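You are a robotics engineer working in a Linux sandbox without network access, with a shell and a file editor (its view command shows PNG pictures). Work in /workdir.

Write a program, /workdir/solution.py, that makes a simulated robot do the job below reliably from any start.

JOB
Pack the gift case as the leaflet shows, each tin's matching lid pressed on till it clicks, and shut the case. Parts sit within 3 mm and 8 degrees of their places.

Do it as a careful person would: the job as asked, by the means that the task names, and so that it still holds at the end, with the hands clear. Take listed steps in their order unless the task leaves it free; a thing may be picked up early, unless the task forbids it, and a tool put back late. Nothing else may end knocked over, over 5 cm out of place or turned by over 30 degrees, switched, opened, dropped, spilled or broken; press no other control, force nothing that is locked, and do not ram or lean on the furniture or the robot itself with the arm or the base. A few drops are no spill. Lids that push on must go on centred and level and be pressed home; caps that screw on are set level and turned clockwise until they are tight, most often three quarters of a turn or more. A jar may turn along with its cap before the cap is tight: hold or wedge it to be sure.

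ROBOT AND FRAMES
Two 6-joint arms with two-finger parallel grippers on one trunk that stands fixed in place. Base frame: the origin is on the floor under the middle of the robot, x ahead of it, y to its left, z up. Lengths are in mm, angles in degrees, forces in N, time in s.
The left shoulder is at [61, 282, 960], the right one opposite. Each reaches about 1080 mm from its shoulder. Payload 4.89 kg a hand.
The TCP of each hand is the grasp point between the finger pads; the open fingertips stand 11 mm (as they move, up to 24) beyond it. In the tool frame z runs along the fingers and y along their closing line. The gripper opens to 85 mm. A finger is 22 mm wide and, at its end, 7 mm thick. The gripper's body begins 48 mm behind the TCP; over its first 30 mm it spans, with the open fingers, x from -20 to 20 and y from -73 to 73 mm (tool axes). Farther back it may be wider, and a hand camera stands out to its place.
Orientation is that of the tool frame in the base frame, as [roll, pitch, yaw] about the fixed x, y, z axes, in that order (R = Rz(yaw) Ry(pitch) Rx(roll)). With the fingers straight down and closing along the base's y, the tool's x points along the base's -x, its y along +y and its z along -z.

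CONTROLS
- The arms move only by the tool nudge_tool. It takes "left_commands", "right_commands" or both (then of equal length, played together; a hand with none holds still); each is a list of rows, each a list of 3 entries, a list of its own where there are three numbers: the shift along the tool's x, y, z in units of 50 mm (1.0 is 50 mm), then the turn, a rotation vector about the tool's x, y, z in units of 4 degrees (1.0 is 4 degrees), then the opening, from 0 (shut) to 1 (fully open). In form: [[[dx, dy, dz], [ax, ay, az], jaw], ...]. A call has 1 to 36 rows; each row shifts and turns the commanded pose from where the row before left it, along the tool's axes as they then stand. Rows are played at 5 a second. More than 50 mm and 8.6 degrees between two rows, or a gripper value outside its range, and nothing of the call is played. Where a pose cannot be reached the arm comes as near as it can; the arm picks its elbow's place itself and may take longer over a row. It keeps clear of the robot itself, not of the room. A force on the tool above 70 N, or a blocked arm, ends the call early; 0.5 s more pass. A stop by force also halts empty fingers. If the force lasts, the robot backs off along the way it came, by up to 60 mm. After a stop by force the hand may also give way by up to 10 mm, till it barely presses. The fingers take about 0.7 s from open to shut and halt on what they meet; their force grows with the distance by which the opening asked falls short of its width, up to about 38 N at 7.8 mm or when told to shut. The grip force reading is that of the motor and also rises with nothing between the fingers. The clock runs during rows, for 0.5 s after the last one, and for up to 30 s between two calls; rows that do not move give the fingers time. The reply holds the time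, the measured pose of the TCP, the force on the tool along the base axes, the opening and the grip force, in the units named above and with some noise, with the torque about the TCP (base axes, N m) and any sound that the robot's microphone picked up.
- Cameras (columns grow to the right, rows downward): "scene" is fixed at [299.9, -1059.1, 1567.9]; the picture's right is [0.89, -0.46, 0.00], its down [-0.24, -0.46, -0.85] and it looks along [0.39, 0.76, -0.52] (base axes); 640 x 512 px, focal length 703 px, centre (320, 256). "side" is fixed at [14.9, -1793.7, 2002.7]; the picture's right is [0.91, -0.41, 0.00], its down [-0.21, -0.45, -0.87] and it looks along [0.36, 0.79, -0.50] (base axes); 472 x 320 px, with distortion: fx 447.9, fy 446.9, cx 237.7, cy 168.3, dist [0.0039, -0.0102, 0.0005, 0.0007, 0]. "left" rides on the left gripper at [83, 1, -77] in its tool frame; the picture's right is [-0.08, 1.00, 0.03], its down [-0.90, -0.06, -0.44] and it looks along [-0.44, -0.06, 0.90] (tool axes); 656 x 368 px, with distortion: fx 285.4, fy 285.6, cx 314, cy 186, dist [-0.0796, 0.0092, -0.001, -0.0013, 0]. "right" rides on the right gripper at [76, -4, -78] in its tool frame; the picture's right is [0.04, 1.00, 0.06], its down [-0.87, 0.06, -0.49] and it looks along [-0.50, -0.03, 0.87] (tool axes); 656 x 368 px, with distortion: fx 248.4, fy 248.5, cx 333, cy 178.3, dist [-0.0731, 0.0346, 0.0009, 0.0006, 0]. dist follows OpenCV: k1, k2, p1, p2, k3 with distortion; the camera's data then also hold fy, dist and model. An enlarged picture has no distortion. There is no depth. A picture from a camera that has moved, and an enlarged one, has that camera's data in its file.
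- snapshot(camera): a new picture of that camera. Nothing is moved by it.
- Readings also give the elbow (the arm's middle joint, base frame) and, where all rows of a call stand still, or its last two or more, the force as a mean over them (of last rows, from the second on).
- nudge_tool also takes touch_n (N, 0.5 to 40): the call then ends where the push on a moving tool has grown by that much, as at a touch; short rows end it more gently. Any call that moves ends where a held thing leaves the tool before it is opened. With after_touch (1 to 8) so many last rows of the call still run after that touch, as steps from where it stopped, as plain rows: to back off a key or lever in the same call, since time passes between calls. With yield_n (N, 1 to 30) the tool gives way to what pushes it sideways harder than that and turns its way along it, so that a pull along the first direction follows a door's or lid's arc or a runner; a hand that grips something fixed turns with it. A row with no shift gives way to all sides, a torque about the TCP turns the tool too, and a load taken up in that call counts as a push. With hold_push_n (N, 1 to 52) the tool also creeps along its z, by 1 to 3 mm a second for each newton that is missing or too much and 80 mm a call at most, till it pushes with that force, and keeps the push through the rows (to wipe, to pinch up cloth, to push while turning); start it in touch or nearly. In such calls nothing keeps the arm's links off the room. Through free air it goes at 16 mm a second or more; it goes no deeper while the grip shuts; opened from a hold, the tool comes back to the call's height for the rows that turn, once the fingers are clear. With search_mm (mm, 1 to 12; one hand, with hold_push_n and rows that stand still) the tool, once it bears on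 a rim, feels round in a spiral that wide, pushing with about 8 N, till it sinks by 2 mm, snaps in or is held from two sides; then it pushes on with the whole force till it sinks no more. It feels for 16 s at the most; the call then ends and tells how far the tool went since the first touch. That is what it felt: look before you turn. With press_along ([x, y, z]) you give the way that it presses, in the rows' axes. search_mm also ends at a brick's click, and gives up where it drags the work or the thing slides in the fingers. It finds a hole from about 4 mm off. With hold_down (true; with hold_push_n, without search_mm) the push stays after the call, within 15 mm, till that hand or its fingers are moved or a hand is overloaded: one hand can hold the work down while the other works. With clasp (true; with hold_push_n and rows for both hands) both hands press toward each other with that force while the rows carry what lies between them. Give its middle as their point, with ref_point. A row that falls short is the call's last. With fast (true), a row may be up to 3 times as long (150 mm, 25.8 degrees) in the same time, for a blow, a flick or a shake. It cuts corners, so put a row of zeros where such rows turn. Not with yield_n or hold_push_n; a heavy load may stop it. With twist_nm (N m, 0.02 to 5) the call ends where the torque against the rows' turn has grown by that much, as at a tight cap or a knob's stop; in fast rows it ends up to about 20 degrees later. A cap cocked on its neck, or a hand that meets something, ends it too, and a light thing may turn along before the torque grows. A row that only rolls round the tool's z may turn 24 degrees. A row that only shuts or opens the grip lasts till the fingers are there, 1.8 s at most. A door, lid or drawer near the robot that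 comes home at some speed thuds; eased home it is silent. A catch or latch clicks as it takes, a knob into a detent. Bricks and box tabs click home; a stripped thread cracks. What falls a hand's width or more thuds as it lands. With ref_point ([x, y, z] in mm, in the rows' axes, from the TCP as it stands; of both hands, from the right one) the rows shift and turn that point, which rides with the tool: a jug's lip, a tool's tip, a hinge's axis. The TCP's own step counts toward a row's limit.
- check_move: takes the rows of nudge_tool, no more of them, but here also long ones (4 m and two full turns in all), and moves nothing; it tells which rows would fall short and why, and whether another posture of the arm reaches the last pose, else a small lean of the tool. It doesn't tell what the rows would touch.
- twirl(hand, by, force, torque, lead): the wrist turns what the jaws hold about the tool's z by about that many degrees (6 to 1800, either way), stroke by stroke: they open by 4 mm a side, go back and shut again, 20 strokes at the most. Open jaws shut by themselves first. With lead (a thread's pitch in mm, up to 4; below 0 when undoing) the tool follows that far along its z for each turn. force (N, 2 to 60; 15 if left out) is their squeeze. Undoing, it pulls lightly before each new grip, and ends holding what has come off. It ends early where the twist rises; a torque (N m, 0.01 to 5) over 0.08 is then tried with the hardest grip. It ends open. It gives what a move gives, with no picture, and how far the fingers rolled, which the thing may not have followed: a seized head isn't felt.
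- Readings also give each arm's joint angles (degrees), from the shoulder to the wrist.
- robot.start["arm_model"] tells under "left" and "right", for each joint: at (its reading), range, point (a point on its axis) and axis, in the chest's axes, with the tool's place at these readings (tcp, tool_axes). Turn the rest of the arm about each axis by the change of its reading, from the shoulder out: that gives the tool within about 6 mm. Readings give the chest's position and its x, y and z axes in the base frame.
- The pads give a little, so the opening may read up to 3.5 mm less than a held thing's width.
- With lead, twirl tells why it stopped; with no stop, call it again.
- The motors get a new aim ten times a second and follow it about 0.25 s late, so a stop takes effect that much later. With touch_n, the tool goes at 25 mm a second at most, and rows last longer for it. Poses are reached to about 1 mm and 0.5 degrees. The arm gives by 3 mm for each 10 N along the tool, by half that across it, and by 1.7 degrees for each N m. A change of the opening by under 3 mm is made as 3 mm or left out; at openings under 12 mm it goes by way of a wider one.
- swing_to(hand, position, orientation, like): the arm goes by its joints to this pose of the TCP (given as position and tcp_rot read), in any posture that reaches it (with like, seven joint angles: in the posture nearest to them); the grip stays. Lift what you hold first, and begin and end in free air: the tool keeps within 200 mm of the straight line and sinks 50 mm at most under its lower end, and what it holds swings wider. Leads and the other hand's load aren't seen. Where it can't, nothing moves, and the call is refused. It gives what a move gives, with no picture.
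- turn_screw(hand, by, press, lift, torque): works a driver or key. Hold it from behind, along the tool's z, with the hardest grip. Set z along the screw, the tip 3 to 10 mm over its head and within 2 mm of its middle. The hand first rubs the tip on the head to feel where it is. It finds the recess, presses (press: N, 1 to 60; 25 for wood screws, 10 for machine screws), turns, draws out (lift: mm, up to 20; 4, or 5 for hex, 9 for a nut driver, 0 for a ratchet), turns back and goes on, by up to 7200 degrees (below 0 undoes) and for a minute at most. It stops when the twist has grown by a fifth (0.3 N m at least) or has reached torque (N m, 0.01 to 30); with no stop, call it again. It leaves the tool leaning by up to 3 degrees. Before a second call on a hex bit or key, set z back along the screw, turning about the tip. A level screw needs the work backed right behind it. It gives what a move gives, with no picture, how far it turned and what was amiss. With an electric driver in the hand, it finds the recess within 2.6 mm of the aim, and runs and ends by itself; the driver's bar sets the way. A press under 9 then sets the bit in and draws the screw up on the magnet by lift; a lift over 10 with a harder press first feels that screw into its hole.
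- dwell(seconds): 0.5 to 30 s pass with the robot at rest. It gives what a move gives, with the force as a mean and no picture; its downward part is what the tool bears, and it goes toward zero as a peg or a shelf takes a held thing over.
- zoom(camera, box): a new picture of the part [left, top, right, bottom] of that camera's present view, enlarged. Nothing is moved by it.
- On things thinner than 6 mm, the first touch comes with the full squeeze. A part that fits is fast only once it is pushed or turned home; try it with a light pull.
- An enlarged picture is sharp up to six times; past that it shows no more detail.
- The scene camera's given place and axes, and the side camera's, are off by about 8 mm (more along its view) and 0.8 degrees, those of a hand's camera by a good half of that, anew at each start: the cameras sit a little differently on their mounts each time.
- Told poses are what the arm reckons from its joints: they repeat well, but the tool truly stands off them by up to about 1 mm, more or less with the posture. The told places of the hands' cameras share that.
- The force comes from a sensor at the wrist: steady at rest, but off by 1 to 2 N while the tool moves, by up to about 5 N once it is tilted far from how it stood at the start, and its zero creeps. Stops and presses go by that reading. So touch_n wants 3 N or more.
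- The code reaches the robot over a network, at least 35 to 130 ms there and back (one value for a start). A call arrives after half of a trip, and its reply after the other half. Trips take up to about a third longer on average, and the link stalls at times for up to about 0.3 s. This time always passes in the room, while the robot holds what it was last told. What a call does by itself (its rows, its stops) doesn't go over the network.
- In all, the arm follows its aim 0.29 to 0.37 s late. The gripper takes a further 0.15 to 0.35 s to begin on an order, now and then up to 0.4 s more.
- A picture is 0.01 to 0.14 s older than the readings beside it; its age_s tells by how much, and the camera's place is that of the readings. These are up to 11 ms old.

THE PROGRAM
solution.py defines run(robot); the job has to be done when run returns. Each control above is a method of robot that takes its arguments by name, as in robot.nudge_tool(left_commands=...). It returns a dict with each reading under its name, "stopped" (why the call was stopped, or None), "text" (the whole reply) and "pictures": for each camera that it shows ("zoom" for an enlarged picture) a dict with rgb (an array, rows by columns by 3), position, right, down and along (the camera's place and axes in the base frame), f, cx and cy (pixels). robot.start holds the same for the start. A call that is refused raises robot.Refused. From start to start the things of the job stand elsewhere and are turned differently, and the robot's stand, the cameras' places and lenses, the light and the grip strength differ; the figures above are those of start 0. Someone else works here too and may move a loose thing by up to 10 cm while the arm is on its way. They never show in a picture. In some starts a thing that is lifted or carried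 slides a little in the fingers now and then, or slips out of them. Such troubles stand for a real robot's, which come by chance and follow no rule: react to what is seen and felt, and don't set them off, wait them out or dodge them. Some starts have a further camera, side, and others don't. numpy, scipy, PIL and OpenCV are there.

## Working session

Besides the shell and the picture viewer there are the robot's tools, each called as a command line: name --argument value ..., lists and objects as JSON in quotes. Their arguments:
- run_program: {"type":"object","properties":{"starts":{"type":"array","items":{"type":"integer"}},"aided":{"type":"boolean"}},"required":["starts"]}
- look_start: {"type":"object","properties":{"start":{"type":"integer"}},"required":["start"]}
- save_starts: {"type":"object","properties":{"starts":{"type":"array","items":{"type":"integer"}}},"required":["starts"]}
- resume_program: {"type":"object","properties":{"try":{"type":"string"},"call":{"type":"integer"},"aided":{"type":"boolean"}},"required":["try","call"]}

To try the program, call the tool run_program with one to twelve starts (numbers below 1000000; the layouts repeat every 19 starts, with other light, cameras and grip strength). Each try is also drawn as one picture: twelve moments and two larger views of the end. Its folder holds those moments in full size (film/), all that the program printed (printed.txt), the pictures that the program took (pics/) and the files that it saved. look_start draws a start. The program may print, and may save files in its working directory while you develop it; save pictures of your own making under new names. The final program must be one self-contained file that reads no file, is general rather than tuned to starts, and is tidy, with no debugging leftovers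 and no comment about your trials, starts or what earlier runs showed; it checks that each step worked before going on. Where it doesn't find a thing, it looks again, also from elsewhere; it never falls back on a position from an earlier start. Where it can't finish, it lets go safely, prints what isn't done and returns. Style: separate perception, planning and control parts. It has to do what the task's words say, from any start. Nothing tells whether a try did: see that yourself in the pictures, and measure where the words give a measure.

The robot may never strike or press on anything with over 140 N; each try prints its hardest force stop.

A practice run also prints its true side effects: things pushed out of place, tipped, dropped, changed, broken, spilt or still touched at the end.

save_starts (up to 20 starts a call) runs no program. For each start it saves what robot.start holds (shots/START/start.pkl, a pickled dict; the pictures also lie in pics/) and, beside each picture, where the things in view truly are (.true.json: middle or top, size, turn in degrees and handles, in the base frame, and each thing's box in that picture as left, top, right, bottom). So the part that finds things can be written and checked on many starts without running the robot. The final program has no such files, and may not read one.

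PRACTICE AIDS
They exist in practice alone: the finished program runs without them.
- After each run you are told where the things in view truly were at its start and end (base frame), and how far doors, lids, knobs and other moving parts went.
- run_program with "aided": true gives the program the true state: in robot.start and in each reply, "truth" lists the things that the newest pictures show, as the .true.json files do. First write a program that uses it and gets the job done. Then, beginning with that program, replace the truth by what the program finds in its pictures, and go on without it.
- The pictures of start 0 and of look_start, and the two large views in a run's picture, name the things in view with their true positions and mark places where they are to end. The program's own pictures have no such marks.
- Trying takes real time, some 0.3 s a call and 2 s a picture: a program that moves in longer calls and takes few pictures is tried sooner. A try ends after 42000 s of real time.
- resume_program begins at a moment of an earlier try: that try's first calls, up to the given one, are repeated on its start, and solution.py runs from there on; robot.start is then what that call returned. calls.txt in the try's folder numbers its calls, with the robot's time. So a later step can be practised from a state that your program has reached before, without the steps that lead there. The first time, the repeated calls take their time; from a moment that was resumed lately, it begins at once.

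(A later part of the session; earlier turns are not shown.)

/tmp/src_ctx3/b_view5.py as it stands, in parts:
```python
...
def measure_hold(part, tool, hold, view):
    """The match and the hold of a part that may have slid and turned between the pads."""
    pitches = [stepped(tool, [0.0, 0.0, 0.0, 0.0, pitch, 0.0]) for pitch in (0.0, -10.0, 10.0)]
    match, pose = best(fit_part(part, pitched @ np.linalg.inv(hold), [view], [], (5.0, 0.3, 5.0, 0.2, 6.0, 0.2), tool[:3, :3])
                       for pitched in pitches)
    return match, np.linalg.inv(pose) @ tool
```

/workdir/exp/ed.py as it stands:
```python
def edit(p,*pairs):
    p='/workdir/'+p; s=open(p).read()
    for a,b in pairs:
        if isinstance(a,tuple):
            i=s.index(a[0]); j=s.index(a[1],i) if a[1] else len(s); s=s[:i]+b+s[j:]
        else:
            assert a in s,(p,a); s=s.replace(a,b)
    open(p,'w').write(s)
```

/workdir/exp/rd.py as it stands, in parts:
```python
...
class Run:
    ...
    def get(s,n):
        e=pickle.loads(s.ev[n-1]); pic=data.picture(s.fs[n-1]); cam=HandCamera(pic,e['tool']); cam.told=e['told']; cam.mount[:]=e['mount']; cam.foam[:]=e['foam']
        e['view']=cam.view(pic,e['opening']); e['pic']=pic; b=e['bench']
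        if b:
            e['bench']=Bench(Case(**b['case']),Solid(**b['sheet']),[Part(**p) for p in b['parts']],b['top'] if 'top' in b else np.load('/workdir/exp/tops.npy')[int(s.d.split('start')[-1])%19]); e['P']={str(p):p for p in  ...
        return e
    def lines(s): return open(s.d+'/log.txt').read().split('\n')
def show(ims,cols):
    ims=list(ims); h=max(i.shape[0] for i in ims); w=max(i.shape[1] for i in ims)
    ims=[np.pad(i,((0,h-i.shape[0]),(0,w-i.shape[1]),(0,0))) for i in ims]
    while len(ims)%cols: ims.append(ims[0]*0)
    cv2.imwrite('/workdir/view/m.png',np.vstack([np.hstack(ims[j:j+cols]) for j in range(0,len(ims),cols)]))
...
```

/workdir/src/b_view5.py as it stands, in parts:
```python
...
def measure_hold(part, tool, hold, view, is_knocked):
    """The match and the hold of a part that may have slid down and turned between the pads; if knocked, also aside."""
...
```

```bash
cd /workdir && cat src/b_view5.py; sed -n 1,173p src/b_view2.py
```

```text
NECK = np.arange(11.0, 19.5, 1.2)
FAINT = 0.15


def cover_angle(case, views):
    """How far the cover stands open. Where its lower rim would lie on the case's own, only the upper one counts."""
    angles = np.arange(0.0, 135.0, 0.5)
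    hinges = np.array([case.hinge(angle) for angle in angles])
    rims = [rectangle(CASE_SIZE, z, (0.0, -CASE_SIZE[1] / 2)) * case.scale for z in (0.0, COVER_DEPTH)]
    lower, upper = (scan(lambda eye: rim, hinges, np.zeros((1, 3)), views, 1.5)[:, 0] for rim in rims)
    return angles[np.argmax(upper + 0.5 * (lower - upper) * ramp(angles, 5.0, 15.0))]


def packed_outline(case, packed, view, solids):
    """What a view shows of the case and the parts in it, in the case's frame."""
    seated = {part: Solid(case.seat(part), part.size, part.is_round) for part in packed}
    solids = [*solids, *case.walls()]
    pieces = [view.shown(case_outline(case, view.eye, [part.pocket for part in packed]), case.pose,
                         [*solids, *seated.values()])]
    for part, solid in seated.items():
        screens = [*solids, case.body(), *(seated[other] for other in packed if other is not part)]
        outline = shown_outlines(part, solid.pose, [view], screens)[0]
        pieces.append(carry(np.linalg.inv(case.pose) @ solid.pose, outline))
    return np.concatenate(pieces)


def refit_case(bench, views, solids=(), reach=0.0, turn=0.0):
    """The support and the pose of the partly packed case, which may have moved by reach and turn."""
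    case, packed = replace(bench.case), [part for part in bench.parts if part.packed]
    local = Case(np.eye(4), case.scale)
    tops = [carry(local.seat(part), part_outline(part, 1000.0 * UP)) for part in packed]

    def outline_from(eye):
        return np.concatenate([case_outline(local, eye, [part.pocket for part in packed]), *tops])[::2]

    for step in (4.0, 1.0) if reach else ():
        turns = case.pose @ frame([0, 0, 0], turned("z", np.arange(-turn, turn + 0.1, step / 2)[:, None]))
        _, case.pose = best_of(outline_from, turns, lattice((reach, reach, 0.0), step), views, 0.6 * step)
        reach, turn = 5.0, 2.0
    outlines = [packed_outline(case, packed, view, solids) for view in views]
    to_cameras = np.linalg.inv([view.pose for view in views]) @ case.pose
    pose = stepped(case.pose, fit(views, outlines, lambda step: stepped(to_cameras, step),
                                  np.array([0.5, 0.5, 0.1, 0.0, 0.0, 0.1]), 1.0))
    return support(views, outlines, pose), pose


def measure_hold(part, tool, hold, view, is_knocked):
    """The match and the hold of a part that may have slid down and turned between the pads; if knocked, also aside."""
    yaw, _, slope = tool_angles(tool)
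    pinch = frame(carry(tool, [0.0, 0.0, fingertip(part.size[1]) - 7.0]), tool_rotation(yaw, 0.0, slope))
    spread = (0.8 if is_knocked else 0.12, 0.3, 5.0, 0.2, 6.0, 0.2)
    hits = []
    for pitch, likelihood in ((0.0, 1.0), (-10.0, 0.87), (10.0, 0.87)):
        guess = pinch @ frame([0, 0, 0], turned("y", pitch)) @ np.linalg.inv(pinch) @ tool @ np.linalg.inv(hold)
        match, pose = fit_part(part, guess, [view], [], spread, pinch)
        hits.append((match * likelihood, np.linalg.inv(pose) @ tool))
    return best(hits)


def neck_pattern(part, pose, views, solids):
    """The share of the neck that shows a fine pattern. Print and holes are only on the wall below it."""
    around = ring(1.0, 0.0, count=120)[:, 0]
    points = carry(pose, around * part.size[0] / 2 + UP * NECK[:, None, None] * part.scale)
    patterned, total = 2.0, 200.0
    for view in views:
        facing = np.sum(unit(view.eye - points) * (around @ pose[:3, :3].T), -1) > 0.25
        shown = (view.sees(points, solids) & facing).all(0)[1:]
        tones = sample(cv2.blur(view.rgb.mean(2), (2, 2)), view.project(points))
        specks = np.abs(np.diff(np.diff(tones, axis=0), axis=1))[:, shown] > 2.2 * view.grain
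        patterned, total = patterned + specks.sum(), total + specks.size
    return patterned / total


def right_way_up(part, pose, views, solids):
    """The pose or its overturned twin, whichever the rings, colours and patterns in close views speak for."""
    def evidence(pose):
        total = 0.0
        for view in views if part.kind != "infuser" else []:
            for marks in end_rings(part, carry(np.linalg.inv(pose), view.eye)):
                marks = view.shown(marks, pose, solids)
                total += (alignment([view], [marks], pose) - FAINT) * len(marks) / 50.0
        if part.colour not in ("white", "steel"):
            total += colour_match(part, pose, views, solids)
        if part.kind in ("tin", "infuser"):
            total -= 0.3 * np.log(neck_pattern(part, pose, views, solids))
        return total

    return max(pose @ FLIPS, key=evidence) if part.is_round else pose
def pad_outline(opening):
    """The edges of both finger pads that a hand's camera sees, in the tool frame."""
    face = [(11, 1.45, 3.3), (11, 6.65, 3.3), (11, 6.65, 37.4), (11, 1.45, 37.4), (11, 1.45, 3.3)]
    rubber = [(8, 0.1, 0), (-11, 0.1, 0), (-11, 0.1, 37)]
    pad = np.concatenate([chain(face, 2.0), chain(rubber, 2.0)]) * [1, 1, -1] + [0, opening / 2, fingertip(opening)]
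    return np.concatenate([pad, pad * [1, -1, 1]])


def finger_clouds(opening):
    inner, tip = opening / 2, fingertip(opening)
    pad = [(x, inner + y, tip - z) for x in (-11, 11) for y, z in ((0, 1), (7, 1), (13, 6), (15, 38), (0, 38))]
    link = [(x, y, tip - z) for x in (-20, 20) for y, z in
            ((inner, 39), (inner + 28, 33), (0.6 * inner + 55, 67), (0.3 * inner, 70), (0.8 * inner, 45))]
    return np.array([np.array(cloud) * [1, side, 1] for cloud in (pad, link) for side in (1, -1)])


def case_outline(case, eye, filled=()):
    """The rim and the empty pockets, in the case's frame. Of a wall that faces the eye, the foot shows best."""
    rim = rectangle(CASE_SIZE - 0.5, 0.0)
    outward = np.trunc(rim.mean(1) / (CASE_SIZE / 2 - 0.5))
    sight = carry(np.linalg.inv(case.pose), eye) / case.scale - rim.mean(1)
    rim[np.sum(sight * outward, 1) > 0.0, :, 2] = -CASE_SIZE[2]
    pieces = {pocket: ring(POCKET_RADIUS, 0.0, pocket, 20) for pocket in POCKETS}
    pieces[TIMER_POCKET] = ring(TIMER_POCKET_RADIUS, 0.0, TIMER_POCKET, 16)
    pieces[SLOT] = rectangle(SLOT_SIZE, 0.0, SLOT)
    empty = [outline for pocket, outline in pieces.items() if pocket not in filled]
    return np.concatenate([rim[rim[:, :, 1].min(1) < rim[:, :, 1].max() - 1.0], *empty]) * case.scale


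def lattice(reach, step):
    """Shifts on a grid that reaches so far along x, y and z."""
    axes = [np.arange(-(size // step), size // step + 1) * step for size in reach]
    return np.stack(np.meshgrid(*axes, indexing="ij"), -1).reshape(-1, 3)


def best_of(outline_from, poses, shifts, views, blur):
    scores = np.hstack([scan(outline_from, poses, batch, views, blur)
                        for batch in np.array_split(shifts, len(shifts) // 1000 + 1)])
    pose, shift = np.unravel_index(np.argmax(scores), scores.shape)
    return scores.max(), shifted(poses[pose], shifts[shift])


def support(views, outlines, pose):
    """The share of the outlines that lies on edges."""
    weights = [nearest_edges(view, carry(np.linalg.inv(view.pose) @ pose, outline), 0.8)[2]
               for view, outline in zip(views, outlines)]
    return np.concatenate(weights).sum() / (sum(map(len, weights)) + 5.0)


def alignment(views, outlines, pose):
    """How far the clear edges under the outlines run along them rather than across."""
    values = []
    for view, outline in zip(views, outlines):
        middle, _, doubled = crossing(view.project(carry(pose, outline)))
        edges = view.edges_near(pose[:3, 3], 0.5)
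        values.extend(np.sum(sample(edges, middle)[:, :2] * doubled, 1))
    return max(sum(values), 0.0) / (len(values) + 5.0)


class HandCamera:
    """A camera on a hand. How it sits on its mount is measured from the fingers and the case."""

    def __init__(self, picture, tool):
        self.told = np.linalg.inv(tool) @ camera_frame(picture)
        self.mount, self.foam = np.zeros(6), np.ones(3)
        self.pads = self.pad_view = None

    def view(self, picture, opening):
        tool = camera_frame(picture) @ np.linalg.inv(self.told)
        return View(picture, self.mount, self.foam, carry(tool, finger_clouds(opening)))

    def find_pads(self, pictures, opening):
        """Find the fingers in the mean of some pictures, where all else is washed out."""
        self.mount[:] = 0.0
        self.pads = pad_outline(opening)
        self.pad_view = View({**pictures[0], "rgb": np.mean([picture["rgb"] for picture in pictures], 0)}, self.mount)
        self.pad_view.told = self.told
        shifts = lattice((21.0, 21.0, 18.0), 1.5) * [1, 1, 2] @ self.told[:3, :3].T
        _, tool = best_of(lambda eye: self.pads, np.eye(4)[None], shifts, [self.pad_view], 0.7)
        self.mount[:3] = -tool[:3, 3] @ self.told[:3, :3]

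    def find_foam(self, case, views):
        """Measure the colour that the insert has to this camera."""
        spots = carry(case.pose, np.array([(x, y, 0) for x in (-99, -33, 33, 99) for y in (-38, 25, 87)]) * case.scale)
        colours = [sample(view.rgb, view.project(spots))[view.sees(spots, case.walls())] for view in views]
        self.foam[:] = np.median(np.concatenate(colours), axis=0)


def dark_spots(views, count):
    """The middles of the darkest patches of the work space, which are about as large as the case."""
    grid = grid_over(WORK_SPACE, np.mean(WORK_SPACE[2]), 10.0)
    seen = np.array([view.sees(grid) for view in views])
    colours = np.array([sample(view.rgb, view.project(grid)) for view in views])
    paleness = colours[..., 1] + 2.0 * np.abs(colours[..., 1] - colours[..., 0])
    paleness = cv2.blur(((paleness * seen).sum(0) + 100.0) / (seen.sum(0) + 0.3), (17, 17))
    for _ in range(count):
        spot = grid[np.unravel_index(np.argmin(paleness), paleness.shape)]
        paleness[np.linalg.norm(grid - spot, axis=-1) < 120.0] = np.inf
        yield spot


def case_guesses(spot, views):
    """Scores and rough places of the empty case near a spot. Its pockets alone would fit in each quarter turn."""
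    nominal = case_outline(Case(np.eye(4), 1.0), UP)
    view = max(views, key=lambda view: view.sees(nominal.mean(1) + spot).mean() + unit(view.eye - spot)[2])
    ray = (spot - view.eye) / (spot[2] - view.eye[2])
    middles = [view.eye + ray * (height - view.eye[2]) for height in np.arange(*WORK_SPACE[2], 15.0)]
    for turns in np.split(turned("z", np.arange(0.0, 360.0, 4.0)[:, None]), 6):
        _, pose = best(best_of(lambda eye: nominal[::2], frame(middle, turns), lattice((70, 70, 0), 5.0), [view], 3.0)
                       for middle in middles)
        to_camera = np.linalg.inv(view.pose) @ pose
        pose = stepped(pose, fit([view], [nominal], lambda step: [stepped(to_camera, step)],
                                 np.array([5.0, 5.0, 15.0, 0.0, 0.0, 3.0]), 4.0))
        cases = [Case(frame(view.eye + (pose[:3, 3] - view.eye) * scale, pose[:3, :3]), scale)
                 for scale in np.arange(0.85, 1.15, 0.01)]
        yield best((scan(lambda eye: nominal * case.scale, case.pose[None], np.zeros((1, 3)), views, 3.0).max(), case)
                   for case in cases)


def find_case(cameras, views):
    """The support and the place of the empty case. The cameras' mounts are fitted along with it."""
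    guesses = [guess for spot in dark_spots(views, 3) for guess in case_guesses(spot, views)]
    first_mounts, hits = [camera.mount.copy() for camera in cameras], []
    for _, case in sorted(guesses, key=lambda guess: -guess[0])[:4]:
        hits.append((calibrate(case, cameras, views), case, [camera.mount.copy() for camera in cameras]))
        set_mounts(cameras, first_mounts)
    match, case, mounts = best(hits)
    set_mounts(cameras, mounts)
    return match, case


def set_mounts(cameras, mounts):
    for camera, mount in zip(cameras, mounts):
        camera.mount[:] = mount


def find_top(case, views):
    """The frame in the middle of the bench's top."""
    outline = rectangle(BENCH_SIZE, 0.0, spacing=40.0)
    pose = frame([*case.pose[:2, 3], case.table])
    for step, count in ((12.0, 36), (2.0, 16)):
        turns = pose @ frame([0, 0, 0], turned("z", np.linspace(-1.0, 1.0, count + 1)[:, None] * step * count / 16))
        _, pose = best_of(lambda eye: outline, turns, lattice((0.7 * count, count, 0.0), 1.0) * step, views, 0.6 * step)
    return pose


def calibrate(case, cameras, views):
    """Fit the case's place and scale together with both mounts. Returns the outline's support."""
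    whole = {view: case_outline(case, view.eye) for view in views}
    shown = {view: view.shown(whole[view], case.pose, case.walls()) for view in views}
    views = [view for view in views if len(shown[view]) > len(whole[view]) / 4]
    outlines = [shown[view] for view in views]
    if not views:
        return 0.0

    def placements(step):
        set_mounts(cameras, mounts + step[7:19].reshape(2, 6))
        pose = stepped(case.pose, step) @ np.diag([1.0 + step[6]] * 3 + [1.0])
        places = np.linalg.inv([view.pose for view in views]) @ shifted(pose, step[19:].reshape(-1, 3))
        return [*places, *(np.linalg.inv(camera.pad_view.pose) for camera in cameras)]

    mounts = np.array([camera.mount for camera in cameras])
    spread = np.array([5, 5, 10, 0, 0, 2, 0.03] + [2, 2, 3, 0.5, 0.5, 0.5] * 2 + [0.2] * 3 * len(views))
    slacks = [best_of(lambda eye: part, case.pose[None], lattice((16, 16, 0), 1.0), [view], 1.5)[1] - case.pose
              for view, part in zip(views, outlines)]
    guess = np.concatenate([np.zeros(19), *(slack[:3, 3] for slack in slacks)])
    step = fit([*views, *(camera.pad_view for camera in cameras)], [*outlines, *(camera.pads for camera in cameras)],
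               placements, spread, 2.0, guess)
    placements(step)
    case.pose, case.scale = stepped(case.pose, step), case.scale * (1.0 + step[6])
    return support(views, [part * (1.0 + step[6]) for part in outlines], case.pose)
```

```bash
cd /workdir && python exp/ins.py 019 020 024 025 026 | cut -c1-1500; grep -n "hangs askew" -B3 runs/0{19,20,24,25,26}*/log.txt | cut -c1-200
```

```text
tin 194 median [0.  0.  0.1 0.2] abs90 [0.5 0.3 1.3 0.7] depth 21.2 drift,F,settles [0.6 0.6 1.7] ['1.2@56:75/23', '6.3@58:47/15']
   big [ 0.  -0.   6.2  0.2] [0.1 0.  3.3 0.2] [ 0.2  0.2 12.4  0.8] [ 2.9  0.3 -3.9 11.4] [0.5 0.  3.1 2.3] [ 1.4  0.1 12.3  0.1] [0.1 0.1 3.1 0.4] [ 2.6  0.2  3.4 -1.9] [ 4.5  0.2  6.  -1.6] [ 1.9 -0.1 11.1 10.4]
lid 188 median [ 0.   0.   0.1 -0.3] abs90 [0.9 0.3 1.3 1.1] depth 7.9 drift,F,settles [0.6 0.5 2. ] ['1.4@27:106/31', '1.7@30:154/39', '0.4@50:216/53']
   big [-1.4  0.2  2.1 -6. ] [ -0.9   0.1 -10.9   0. ] [-0.   0.2 -5.9 -0.6] [ 0.7 -0.  -5.1 -2.6] [-1.4  0.3  3.6 -2.5] [2.5 0.1 2.5 4.1] [-0.  -0.2 -5.2 -0.1]
scoop 38 median [ 0.   0.   0.3 -0.5] abs90 [0.2 0.3 0.8 0.9] depth 9.1 drift,F,settles [0.5 0.5 1.7] ['1.2@34:232/51', '0.4@34:240/52', '4.5@46:231/51']
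   big
timer 38 median [-0.1  0.   0.2 -0.5] abs90 [0.7 0.3 1.4 1.3] depth 22.1 drift,F,settles [0.5 0.6 1.6] ['2.3@58:249/56', '4.6@61:269/65']
   big [ -2.1   0.1 -10.8 -11.1] [-0.1  0.1  3.6 -0.6]
infuser 51 median [0.  0.  0.2 0. ] abs90 [1.4 0.2 1.5 1.1] depth 21.1 drift,F,settles [0.6 0.7 1.9] ['6.8@31:301/71', '7.7@31:309/72', '5.4@34:306/69', '4.9@34:349/79', '3.9@39:271/66', '4.3@39:279/67', '5.8@39:314/76', '4.1@40:281/67', '5.1@42:256/59', '5.5@42:264/60', '4.3@42:297/69', '3.7@48:263/59', '5.6@51:280/62', '4.0@62:337/88', '4.8@61:286/69', '3.6@67:316/79']
   big [-1.8  0.1  1.7 -3.4] [ -1.2   0.1  -0.9 -10.7]
runs/024_start46/log.txt-278-244/54     l 2 [609.5 386.3 791.2] F [-0.7 -0.3  0.3] w 22.00  
runs/024_start46/log.txt-279-245/54     l 27 [769.3 199.1 830.9] F [-0.2 -0.8  0.1] w 22.00  
runs/024_start46/log.txt-280-246/55 hold wooden timer 0.25 [ -2.1   0.1 -10.8] [ -0.  -11.1  -0. ]
runs/024_start46/log.txt:281:246/55 TROUBLE it hangs askew in the fingers
--
runs/026_start71/log.txt-39-27/10     l 2 [769.5 177.8 793.4] F [-0.2  0.   0.5] w 46.40  
runs/026_start71/log.txt-40-28/10     l 27 [845.3 400.9 832.4] F [-0.4 -2.   0.8] w 46.40  
runs/026_start71/log.txt-41-29/11 hold white tin 0.20 [ 1.9 -0.1 11.1] [ 0.  10.4 -0. ]
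runs/026_start71/log.txt:42:29/11 TROUBLE it hangs askew in the fingers
```

```bash
cd /workdir/exp && export OMP_NUM_THREADS=1 OPENBLAS_NUM_THREADS=1 && cat > t40.py <<'E'
from rd import *
ims=[]
for n,k in (('024_start46',54),('024_start46',55),('026_start71',10),('026_start71',11)):
    r=Run(n); ims.append(cv2.imread(r.fs[k-1]))
show(ims,2)
E
python t40.py; cat runs/../../runs/026_start71/printed.txt 2>/dev/null; cat ../runs/026_start71/printed.txt; sed -n 30,60p ../runs/026_start71/log.txt | cut -c1-170
```

```text
The white tin: it hangs askew in the fingers.
The red tin: it is not where it should be.
The wooden timer: it slipped out of the fingers.
The cover: it is out of reach.
The cover: it is out of reach.
dev abort
calls 347 pics 96 real 1084 cpu 241 mem 369
20/8 on_bench white lid 0.66 [661.  169.5 750.3] [0. 0. 1.]
20/8 on_bench steel infuser 0.50 [683.5 399.4 766.2] [0. 0. 1.]
20/8 TAKE white tin left [769.5 178.4 767.5] [-10.  -0.   0.] way [ 0.   0.  63.3] to [844.6 401.6 799. ] cost 20
21/8     r 16 [ 430.5 -569.6 1081.8] F [ 0.2  0.6 -0.2] w 85.30  
22/8     l 2 [ 430.6  569.2 1080.3] F [0.  0.2 0.3] w 62.40  
23/8     l 20 [769.2 178.3 855.7] F [ 0.1  0.5 -0.1] w 62.40  
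24/9 seen is_there white tin 0.43 [ 0.2 -0.7  0. ] [ 0.  0. -0.]
25/9     l 14 touch=6.0 [769.6 177.8 793. ] F [0.  0.  0.4] w 62.40  
26/10 seen is_there white tin 0.57 [-0.4  0.1 -0. ] [ 0.  0. -0.]
27/10     l 2 [769.5 177.8 793.4] F [-0.2  0.   0.5] w 46.40  
28/10     l 27 [845.3 400.9 832.4] F [-0.4 -2.   0.8] w 46.40  
29/11 hold white tin 0.20 [ 1.9 -0.1 11.1] [ 0.  10.4 -0. ]
29/11 TROUBLE it hangs askew in the fingers
29/11 WITHDRAW
30/11     l 32 [770.4  43.2 805.9] F [0.6 1.8 3.8] w 45.90  
31/11     l 8 touch=6.0 [769.9  42.4 805.4] F [ 0.7 -0.1 -0.6] w 45.90 stopped in row 3 (left hand): the force on th 
32/11     l 2 [770.2  43.6 805.4] F [ 0.2 -0.2  0.1] w 53.20  
33/11     l 3 [770.2  43.6 833.1] F [ 0.1 -0.4 -0.4] w 53.20  
33/11 FIND white tin
34/11     l 5 [769.4  43.6 875. ] F [ 0.4 -0.3 -0.5] w 53.20  
35/11     l 13 [ 750.6   33.9 1008.6] F [ 0.3  0.3 -0.2] w 53.20  
36/11     l 2 [ 750.6   34.  1008.6] F [ 0.6  0.3 -0.3] w 85.30  
38/12     l 19 [ 777.7   23.4 1009.1] F [ 0.2  0.2 -0.3] w 85.30  
39/13 on_bench white tin 0.73 [767.9  43.7 767.4] [ 0.  0. -1.]
39/13 on_bench white tin 0.27 [770.3  41.4 767.4] [0.6 0.8 0. ]
39/13 on_things white tin 0.56 [666.6 149.9 773.2] [0. 0. 1.]
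39/13 on_things white tin 0.52 [662.  164.  785.2] [-0.2  0.8 -0.6]
40/13     l 19 [743.8  67.2 893. ] F [-0.5  0.   1.2] w 85.30  
43/15     l 18 [743.7  19.6 893. ] F [ 0.2 -0.5  0.5] w 85.30  
45/17 on_bench white tin 0.64 [767.7  44.  767.6] [ 0.  0. -1.]
45/17 on_bench white tin 0.32 [767.6  45.  767.4] [-0.9 -0.4 -0. ]
```

View /workdir/view/m.png

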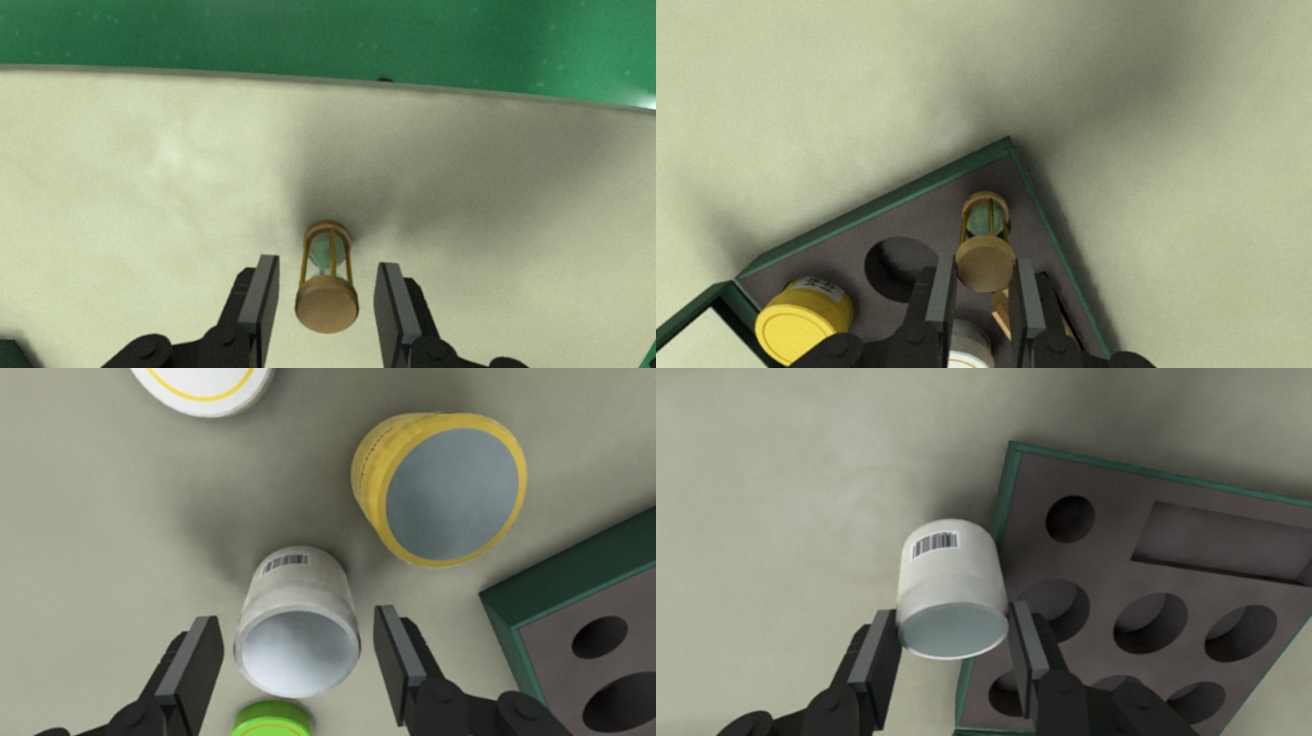

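```bash
cd /workdir && grep -nE "hold \w+ lid [0-9.]+ \[ *-?[0-9.]+ +-?[0-9.]+ +-(5|10)\." -B6 -A9 runs/0{19,20,24,25,26}*/log.txt | cut -c6-190
```

```text
019_start31/log.txt-217-178/45 seen is_there yellow lid 0.69 [-0.8  0.   0. ] [ 0.   0.  -0.1]
019_start31/log.txt-218-179/45     r 14 touch=6.0 [ 541.1 -600.2  765.7] F [-0.1  0.2 -0.2] w 63.70  
019_start31/log.txt-219-180/46 seen is_there yellow lid 0.77 [-0.1  0.3 -0. ] [ 0.  0. -0.]
019_start31/log.txt-220-181/46     r 2 [ 541.1 -600.2  765.9] F [-0.1  0.3 -0.2] w 46.40  
019_start31/log.txt-221-182/46     r 36 [ 518.5 -212.8  792.6] F [ 0.1  0.  -1. ] w 46.40  
019_start31/log.txt-222-183/46     r 16 [ 682.1 -241.2  824.7] F [-0.5  0.2 -0.8] w 46.40  
019_start31/log.txt:223:184/47 hold yellow lid 0.68 [ -0.9   0.1 -10.9] [-0.  0.  0.]
019_start31/log.txt-224-184/47 case 0.69 [0.3 0.  0.1] 0.11
019_start31/log.txt-225-184/47 case 0.68 [ 0.5 -0.2  0.1] 0.38
019_start31/log.txt-226-185/47     r 5 touch=6.0 [ 683.  -241.5  806.7] F [0.2 0.9 0.1] w 46.40  
019_start31/log.txt-227-186/47     r 2 [ 683.  -241.6  806.7] F [0.3 0.3 0.2] w 46.40  
019_start31/log.txt-228-187/47     r 2 [ 682.1 -240.9  805.7] F [ 0.1  0.2 -1. ] w 46.40  
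019_start31/log.txt-229-188/47     r 2 [ 682.8 -241.7  806.9] F [ 0.7 -0.1 -0.5] w 46.40  
019_start31/log.txt-230-189/47     r 10 touch=6.0 [ 682.5 -242.   795. ] F [ 0.3  0.2 -0.1] w 46.40 stopped in row 7 (right hand): the force on t 
019_start31/log.txt-231-190/47     r 2 [ 682.5 -242.   795. ] F [-0.4  0.3 -1. ] w 53.60  
019_start31/log.txt-232-191/47     r 3 [ 682.4 -241.7  825.1] F [-0.3 -0.1 -1.1] w 53.60  

024_start46/log.txt-124-102/29     l 2 [ 709.2 -216.7  822.2] F [ 0.1 -0.1  0. ] w 63.20  
024_start46/log.txt-125-103/29     l 13 touch=6.0 [ 709.8 -215.4  763.9] F [ 0.2 -0.5  0.7] w 63.20  
024_start46/log.txt-126-104/30 seen is_there white lid 0.71 [-0.   0.1 -0. ] [ 0.  0. -0.]
024_start46/log.txt-127-105/30     l 2 [ 709.8 -215.3  764. ] F [ 0.2 -0.6  0.7] w 46.80  
024_start46/log.txt-128-106/30     l 36 [803.9 127.4 825.4] F [ 0.1 -0.6  0. ] w 46.50  
024_start46/log.txt-129-107/30     l 7 [851.1 175.8 823.5] F [-0.6 -1.   0.6] w 46.50  
024_start46/log.txt:130:108/31 hold white lid 0.76 [-0.   0.2 -5.9] [ 0.  -0.6 -0. ]
024_start46/log.txt-131-108/31 case 0.76 [-0.1  0.3  0. ] 0.13
024_start46/log.txt-132-109/31     l 4 touch=6.0 [851.6 175.9 809.9] F [-0.4 -1.5  0.4] w 46.50  
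024_start46/log.txt-133-110/31     l 2 [851.6 175.8 809.9] F [-0.3 -0.7  0.9] w 46.50  
024_start46/log.txt-134-111/31     l 2 [851.8 175.9 808.7] F [-0.6 -0.8  0.7] w 46.50  
024_start46/log.txt-135-112/31     l 2 [850.9 176.6 809.5] F [ 0.2 -1.1  0.5] w 46.50  
024_start46/log.txt-136-113/31     l 10 touch=6.0 [851.5 175.7 798.9] F [ 0.2 -1.6  0.4] w 46.50 stopped in row 7 (left hand): the force on th 
024_start46/log.txt-137-114/31     l 2 [851.6 175.6 798.9] F [ 0.2 -0.7  1.1] w 53.60  
024_start46/log.txt-138-115/31     l 3 [851.4 175.7 828.8] F [ 0.3 -0.6  0.1] w 53.60  
024_start46/log.txt-139-116/32 seen is_there white lid 0.77 [ 0.2 -0.5  0. ] [0.  0.  0.1]

025_start62/log.txt-321-279/74 seen is_there green lid 0.63 [ 0.3  0.5 -0. ] [ 0.   0.  -0.1]
025_start62/log.txt-322-280/74     r 14 touch=6.0 [ 604.  -541.9  753.2] F [ 0.3  0.3 -0.3] w 64.80  
025_start62/log.txt-323-281/75 seen is_there green lid 0.78 [-0.1  0.1 -0. ] [0. 0. 0.]
025_start62/log.txt-324-282/75     r 2 [ 604.  -541.8  753.3] F [ 0.4  0.2 -0.7] w 48.00  
025_start62/log.txt-325-283/75     r 36 [ 782.4 -225.   815. ] F [-0.3 -0.5 -0.5] w 47.60  
025_start62/log.txt-326-284/75     r 2 [ 784.3 -218.1  813.4] F [ 0.   0.1 -0.8] w 47.60  
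025_start62/log.txt:327:285/76 hold green lid 0.77 [ 0.7 -0.  -5.1] [ 0.  -2.6  0. ]
025_start62/log.txt-328-285/76 case 0.51 [ 0.9 -0.   0.1] 0.03
025_start62/log.txt-329-286/76     r 4 touch=6.0 [ 784.8 -218.3  801.3] F [-0.2  1.1 -0.2] w 47.60  
025_start62/log.txt-330-287/76     r 2 [ 785.5 -217.4  801.4] F [-0.3  0.5  0. ] w 47.60  
025_start62/log.txt-331-288/76     r 2 [ 784.7 -217.9  800.4] F [-0.1  0.6  0.5] w 47.60  
025_start62/log.txt-332-289/76     r 2 [ 785.1 -217.9  800.5] F [ 0.1  0.6 -0.5] w 47.60  
025_start62/log.txt-333-290/76     r 10 touch=6.0 [ 784.4 -217.6  791.6] F [-0.5  1.1  1.2] w 47.60 stopped in row 7 (right hand): the force on t 
025_start62/log.txt-334-291/76     r 2 [ 784.4 -217.6  791.7] F [-0.2  0.8  0.4] w 54.80  
025_start62/log.txt-335-292/76     r 3 [ 784.4 -217.3  821.2] F [-0.1  0.6 -1.7] w 54.80  
025_start62/log.txt-336-293/77 seen is_there green lid 0.76 [-0.1  0.5  0. ] [ 0.   0.  -0.1]

026_start68/log.txt-169-143/36     r 20 [ 612.5 -115.   832.9] F [ 0.7 -1.1  0.3] w 68.40  
026_start68/log.txt-170-144/37 seen is_there yellow lid 0.74 [ 0.1  0.2 -0. ] [ 0.  0. -0.]
026_start68/log.txt-171-145/37     r 15 touch=6.0 [ 613.  -114.7  767.7] F [ 0.9 -0.5  0.9] w 68.00  
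026_start68/log.txt-172-146/38 seen is_there yellow lid 0.79 [ 0. -0.  0.] [ 0.  0. -0.]
026_start68/log.txt-173-147/38     r 2 [ 613.  -114.7  767.8] F [ 1.  -0.6  0.7] w 50.80  
026_start68/log.txt-174-148/38     r 31 [835.4 -67.8 834.7] F [ 0.8 -1.4 -0.5] w 50.80  
026_start68/log.txt:175:149/39 hold yellow lid 0.72 [-0.  -0.2 -5.2] [ 0.  -0.1 -0. ]
026_start68/log.txt-176-149/39 case 0.58 [-0.1 -0.4  0.1] -0.04
026_start68/log.txt-177-150/39     r 5 touch=6.0 [835.2 -69.2 817.8] F [ 0.4 -0.4 -0.2] w 50.80  
026_start68/log.txt-178-151/39     r 2 [836.2 -68.  818. ] F [-0.4 -0.8 -0.6] w 50.80  
026_start68/log.txt-179-152/39     r 2 [836.1 -68.1 817.8] F [ 0.5 -1.  -0.1] w 50.80  
026_start68/log.txt-180-153/39     r 2 [836.1 -68.1 817.9] F [ 0.5 -0.8  0.1] w 50.80  
026_start68/log.txt-181-154/39     r 10 touch=6.0 [836.1 -68.6 806.6] F [ 0.8 -1.   1.4] w 50.80 stopped in row 8 (right hand): the force on t 
026_start68/log.txt-182-155/39     r 2 [836.1 -68.6 806.6] F [ 0.8 -1.1  0.3] w 58.10  
026_start68/log.txt-183-156/39     r 3 [836.1 -68.7 836.1] F [ 0.3 -0.3 -0.3] w 58.10  
026_start68/log.txt-184-157/40 seen is_there yellow lid 0.73 [ 0.2 -0.2  0. ] [0. 0. 0.]
```

```bash
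cd /workdir/exp && export OMP_NUM_THREADS=1 OPENBLAS_NUM_THREADS=1 && python - <<'E'
from ed import edit
edit('src/b_view5.py',('0.3, 5.0, 0.2, 6.0, 0.2)','0.3, 9.0, 0.2, 6.0, 0.2)'),('may have slid down and turned','may have slid and turned'))
E
cat > t41.py <<'E'
"""regression of measure_hold on logged runs"""
from rd import *
import re
np.set_printoptions(precision=1,suppress=True,linewidth=200)
v=lambda s:np.array(s.split(),float); n=0
for d in sorted(sum((glob.glob('/workdir/runs/%s*'%p) for p in sys.argv[1:]),[])):
    try: r=Run(d.split('/')[-1])
    except Exception: continue
    last=None
    for l in r.lines():
        m=re.match(r'\d+/(\d+) hold (\w+ \w+) (\S+) \[(.*?)\] \[(.*?)\]',l)
        if not m: continue
        e=r.get(int(m[1])); p=e['P'][m[2]]
        match,h=measure_hold(p,e['tool'],e['hold'],e['view'],False)
        dd=np.linalg.inv(h)[:3,3]-np.linalg.inv(e['hold'])[:3,3]; n+=1
        if abs(dd-v(m[4])).max()>1.0 or match<0.36: print(d[-11:],l,'->','%.2f'%match,dd,Rotation.from_matrix((np.linalg.inv(h)@e['hold'])[:3,:3]).as_rotvec(degrees=True),flush=True)
print(n)
E
(python t41.py 019 020 024 > /tmp/a.txt 2>&1 & python t41.py 025 026 > /tmp/b.txt 2>&1; wait); cat /tmp/a.txt /tmp/b.txt
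```

```text
019_start26 69/23 hold blue tin 0.63 [-1.2  0.2  1.4] [ 0.   0.3 -0. ] -> 0.62 [-0.   0.1  0.1] [ 0.1 -0.2  0. ]
019_start26 101/31 hold red tin 0.65 [-1.4 -0.1  2. ] [-0.   0.6  0. ] -> 0.62 [-0.1 -0.  -0.2] [-0.  -0.5  0. ]
019_start26 116/35 hold green tin 0.70 [ 0.9  0.3 -2.2] [-0.1 -0.6  0. ] -> 0.66 [ 0.2  0.3 -0.2] [-0.1  0.8  0. ]
019_start26 133/39 hold white lid 0.74 [-1.1 -0.   0.8] [-0.   0.1  0. ] -> 0.75 [ 0.  -0.1 -0.3] [-0.   0.2 -0. ]
019_start26 182/47 hold yellow lid 0.73 [-0.9  0.   1.1] [-0.   0.1  0. ] -> 0.73 [ 0.  -0.   0.1] [-0.   0.1 -0. ]
019_start26 284/67 hold steel infuser 0.64 [-1.2 -0.2  1.4] [ 0.  -0.8 -0. ] -> 0.71 [0.2 0.2 0.3] [-0.   0.6  0. ]
019_start27 75/23 hold red tin 0.65 [-1.1 -0.2  0.8] [0. 0. 0.] -> 0.64 [-0.1 -0.2 -0.4] [ 0.  -0.3 -0. ]
019_start27 106/31 hold white lid 0.71 [-1.   0.   1.4] [ 0.  -0.3  0. ] -> 0.71 [-0.   0.   0.3] [ 0.  -0.3  0. ]
019_start27 114/32 hold white lid 0.73 [ 1.3 -0.4 -1.4] [ 0.  -1.9  0. ] -> 0.64 [ 0.1 -0.3  1.6] [-0.  1.  0.]
019_start27 180/44 hold red lid 0.73 [-1.  -0.1  0.7] [-0.  -0.5 -0. ] -> 0.74 [-0.  -0.  -0.4] [-0.  -0.5 -0. ]
019_start27 258/60 hold steel infuser 0.61 [-1.5 -0.2  1.2] [-0.  -1.1 -0. ] -> 0.66 [ 0.1 -0.2  0.1] [ 0.   0.4 -0. ]
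019_start28 30/11 hold white tin 0.57 [ 1.3  0.1 -2.3] [ 0.   0.2 -0. ] -> 0.58 [ 0.1  0.1 -0.1] [0.  0.7 0. ]
019_start28 45/15 hold blue tin 0.66 [0.9 0.  0.2] [-0.   0.1 -0. ] -> 0.67 [-0.2  0.1  1.7] [-0.   0.2 -0. ]
019_start28 77/23 hold red tin 0.65 [ 1.  -0.4  0.1] [0.  0.2 0. ] -> 0.66 [ 0.1 -0.4  1.3] [ 0.   0.4 -0. ]
019_start28 110/31 hold white lid 0.75 [ 1.1 -0.1 -1.3] [ 0.  -0.2  0. ] -> 0.75 [-0.   0.1  0. ] [ 0.  -0.2  0. ]
019_start28 135/35 hold blue lid 0.73 [ 1.1 -0.2 -0.1] [ 0.  -0.3  0. ] -> 0.67 [ 0.1 -0.   2.7] [ 0.   2.2 -0. ]
019_start28 204/47 hold green lid 0.73 [ 1.1 -0.1 -0.9] [-0. -0. -0.] -> 0.73 [-0.   0.   0.4] [-0.  -0.1 -0. ]
019_start28 259/59 hold steel infuser 0.63 [-1.5 -0.1  0.9] [-0.  -1.5 -0. ] -> 0.66 [-0.  -0.1 -0.2] [ 0.  -0.1 -0. ]
019_start29 117/31 hold white lid 0.76 [-1.1  0.1  1. ] [ 0.  0. -0.] -> 0.77 [ 0.   0.2 -0.3] [0. 0. 0.]
019_start29 141/35 hold blue lid 0.78 [-1.  -0.   1.1] [-0.  -0.5  0. ] -> 0.79 [-0.  -0.1  0.1] [-0.  -0.5 -0. ]
019_start29 191/43 hold red lid 0.79 [-1.2  0.   1.5] [-0.  -0.6 -0. ] -> 0.80 [-0.   0.   0.1] [-0.  -0.4 -0. ]
019_start29 214/47 hold green lid 0.76 [-1.1 -0.2  1.7] [-0.  -0.4 -0. ] -> 0.76 [-0.  -0.1  0.3] [-0.  -0.3 -0. ]
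019_start29 273/59 hold steel infuser 0.60 [-1.  -0.   1.6] [ 0.   0.3 -0. ] -> 0.66 [ 0.1 -0.1  0.3] [ 0.  0. -0.]
019_start30 29/11 hold white tin 0.60 [ 1.1  0.1 -2.2] [ 0.  -0.3  0. ] -> 0.60 [ 0.   0.  -0.8] [0.  0.1 0. ]
019_start30 106/31 hold white lid 0.77 [-1.1  0.2  1.7] [-0.  -0.3 -0. ] -> 0.77 [-0.   0.3  0.5] [-0.  -0.3  0. ]
019_start30 129/35 hold blue lid 0.76 [-1.2  0.2  1.5] [-0.  -0.7 -0. ] -> 0.76 [-0.   0.3  0.2] [-0.  -0.7 -0. ]
019_start30 154/39 hold yellow lid 0.73 [-0.9  0.2  0.9] [-0.  -0.3  0. ] -> 0.73 [-0.   0.2 -0.2] [-0.  -0.2 -0. ]
019_start30 162/40 hold yellow lid 0.66 [-1.4  0.2  2.1] [ 0. -6.  0.] -> 0.66 [-0.4  0.1  1. ] [ 0.  -5.9 -0. ]
019_start30 164/41 hold yellow lid 0.72 [ 1.5 -0.3 -1.9] [ 0.  -0.1  0. ] -> 0.63 [ 0.  -0.2 -0.2] [ 0.  -0.2  0. ]
019_start30 188/45 hold red lid 0.76 [-1.   0.   0.7] [ 0.  -0.4  0. ] -> 0.76 [-0.  -0.  -0.5] [-0.  -0.4  0. ]
019_start30 249/57 hold wooden timer 0.53 [-1.4  0.3  1.8] [-0.1 -0.5 -0. ] -> 0.52 [-0.2  0.3  0.4] [-0.1 -0.9 -0. ]
019_start30 262/61 hold steel infuser 0.61 [-1.5 -0.   1.6] [-0.  -1.4  0. ] -> 0.67 [-0.1  0.1  0.6] [-0.  -0.3  0. ]
019_start31 208/51 hold red lid 0.77 [-0.9 -0.1  1.6] [ 0.  -0.1 -0. ] -> 0.78 [-0.  -0.1  0.5] [ 0. -0. -0.]
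019_start31 286/67 hold wooden timer 0.37 [-1.3  0.1  0.6] [-0.  -0.4 -0. ] -> 0.36 [-0.2 -0.  -0.8] [-0.  -0.9 -0. ]
019_start31 301/71 hold steel infuser 0.60 [-1.4 -0.1  1.8] [-0.  -0.5 -0. ] -> 0.66 [ 0.1 -0.1  0.5] [ 0.   0.7 -0. ]
019_start31 347/81 hold steel infuser 0.61 [-1.4  0.   2. ] [-0. -1. -0.] -> 0.67 [ 0.  -0.1  0.7] [ 0.   0.1 -0. ]
019_start32 46/18 hold white tin 0.58 [ 1.3  0.2 -2. ] [ 0.  -0.3 -0. ] -> 0.58 [ 0.   0.3 -0.6] [ 0.   0.1 -0. ]
019_start32 114/34 hold green tin 0.63 [ 0.5 -0.1 -1.9] [ 0.1 -1.1 -0. ] -> 0.63 [-0.5  0.  -0.9] [ 0.1 -0.8 -0. ]
019_start32 229/54 hold green lid 0.56 [ 1.2  0.  -1.1] [ 0.   0.5 -0. ] -> 0.47 [0.2 0.1 0.2] [ 0.   0.7 -0. ]
020_start34 96/27 hold green tin 0.67 [-1.   0.1 -0.8] [ 0.  -0.3 -0. ] -> 0.67 [0.2 0.1 0.3] [ 0.  -0.3 -0. ]
020_start34 311/70 hold steel infuser 0.61 [-1.3 -0.4  1. ] [ 0.1  0.3 -0. ] -> 0.62 [-0.2 -0.4 -0.2] [ 0.  -0.6 -0. ]
020_start34 356/80 hold steel infuser 0.66 [-1.3 -0.   0.9] [-0. -0.  0.] -> 0.64 [-0.1 -0.1 -0.4] [-0.  -0.2 -0. ]
020_start35 47/15 hold blue tin 0.61 [-1.1 -0.4 -1.1] [ 0.1 -0.2 -0.1] -> 0.63 [-0.1 -0.4  0. ] [ 0.1 -0.2 -0.1]
020_start42 305/70 hold steel infuser 0.63 [-1.8  0.1  1.7] [-0.  -3.4  0. ] -> 0.64 [-0.9  0.1  0.5] [-0. -4.  0.]
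020_start44 43/15 hold blue tin 0.52 [ 0.2  0.2 12.4] [0.  0.8 0. ] -> 0.67 [ 0.1  0.3 14.3] [0.  0.5 0. ]
024_start46 246/55 hold wooden timer 0.25 [ -2.1   0.1 -10.8] [ -0.  -11.1  -0. ] -> 0.34 [ 1.3  0.4 20.6] [-0.  7.  0.]
295
025_start56 84/24 hold red tin 0.52 [ 2.9  0.3 -3.9] [-0.  11.4  0. ] -> 0.49 [ 1.8  0.3 -2.7] [-0.  11.5  0. ]
025_start58 57/16 hold blue tin 0.53 [ 1.4  0.1 12.3] [ 0.   0.1 -0. ] -> 0.66 [ 0.2  0.  15. ] [ 0.   0.4 -0. ]
025_start62 346/89 hold steel infuser 0.58 [-1.2  0.1 -0.9] [ -0.  -10.7  -0. ] -> 0.58 [-2.2  0.1  0.3] [ -0.  -10.5  -0. ]
026_start71 29/11 hold white tin 0.20 [ 1.9 -0.1 11.1] [ 0.  10.4 -0. ] -> 0.30 [ 0.4  0.1 18.1] [-0.   2.3  0. ]
214
```

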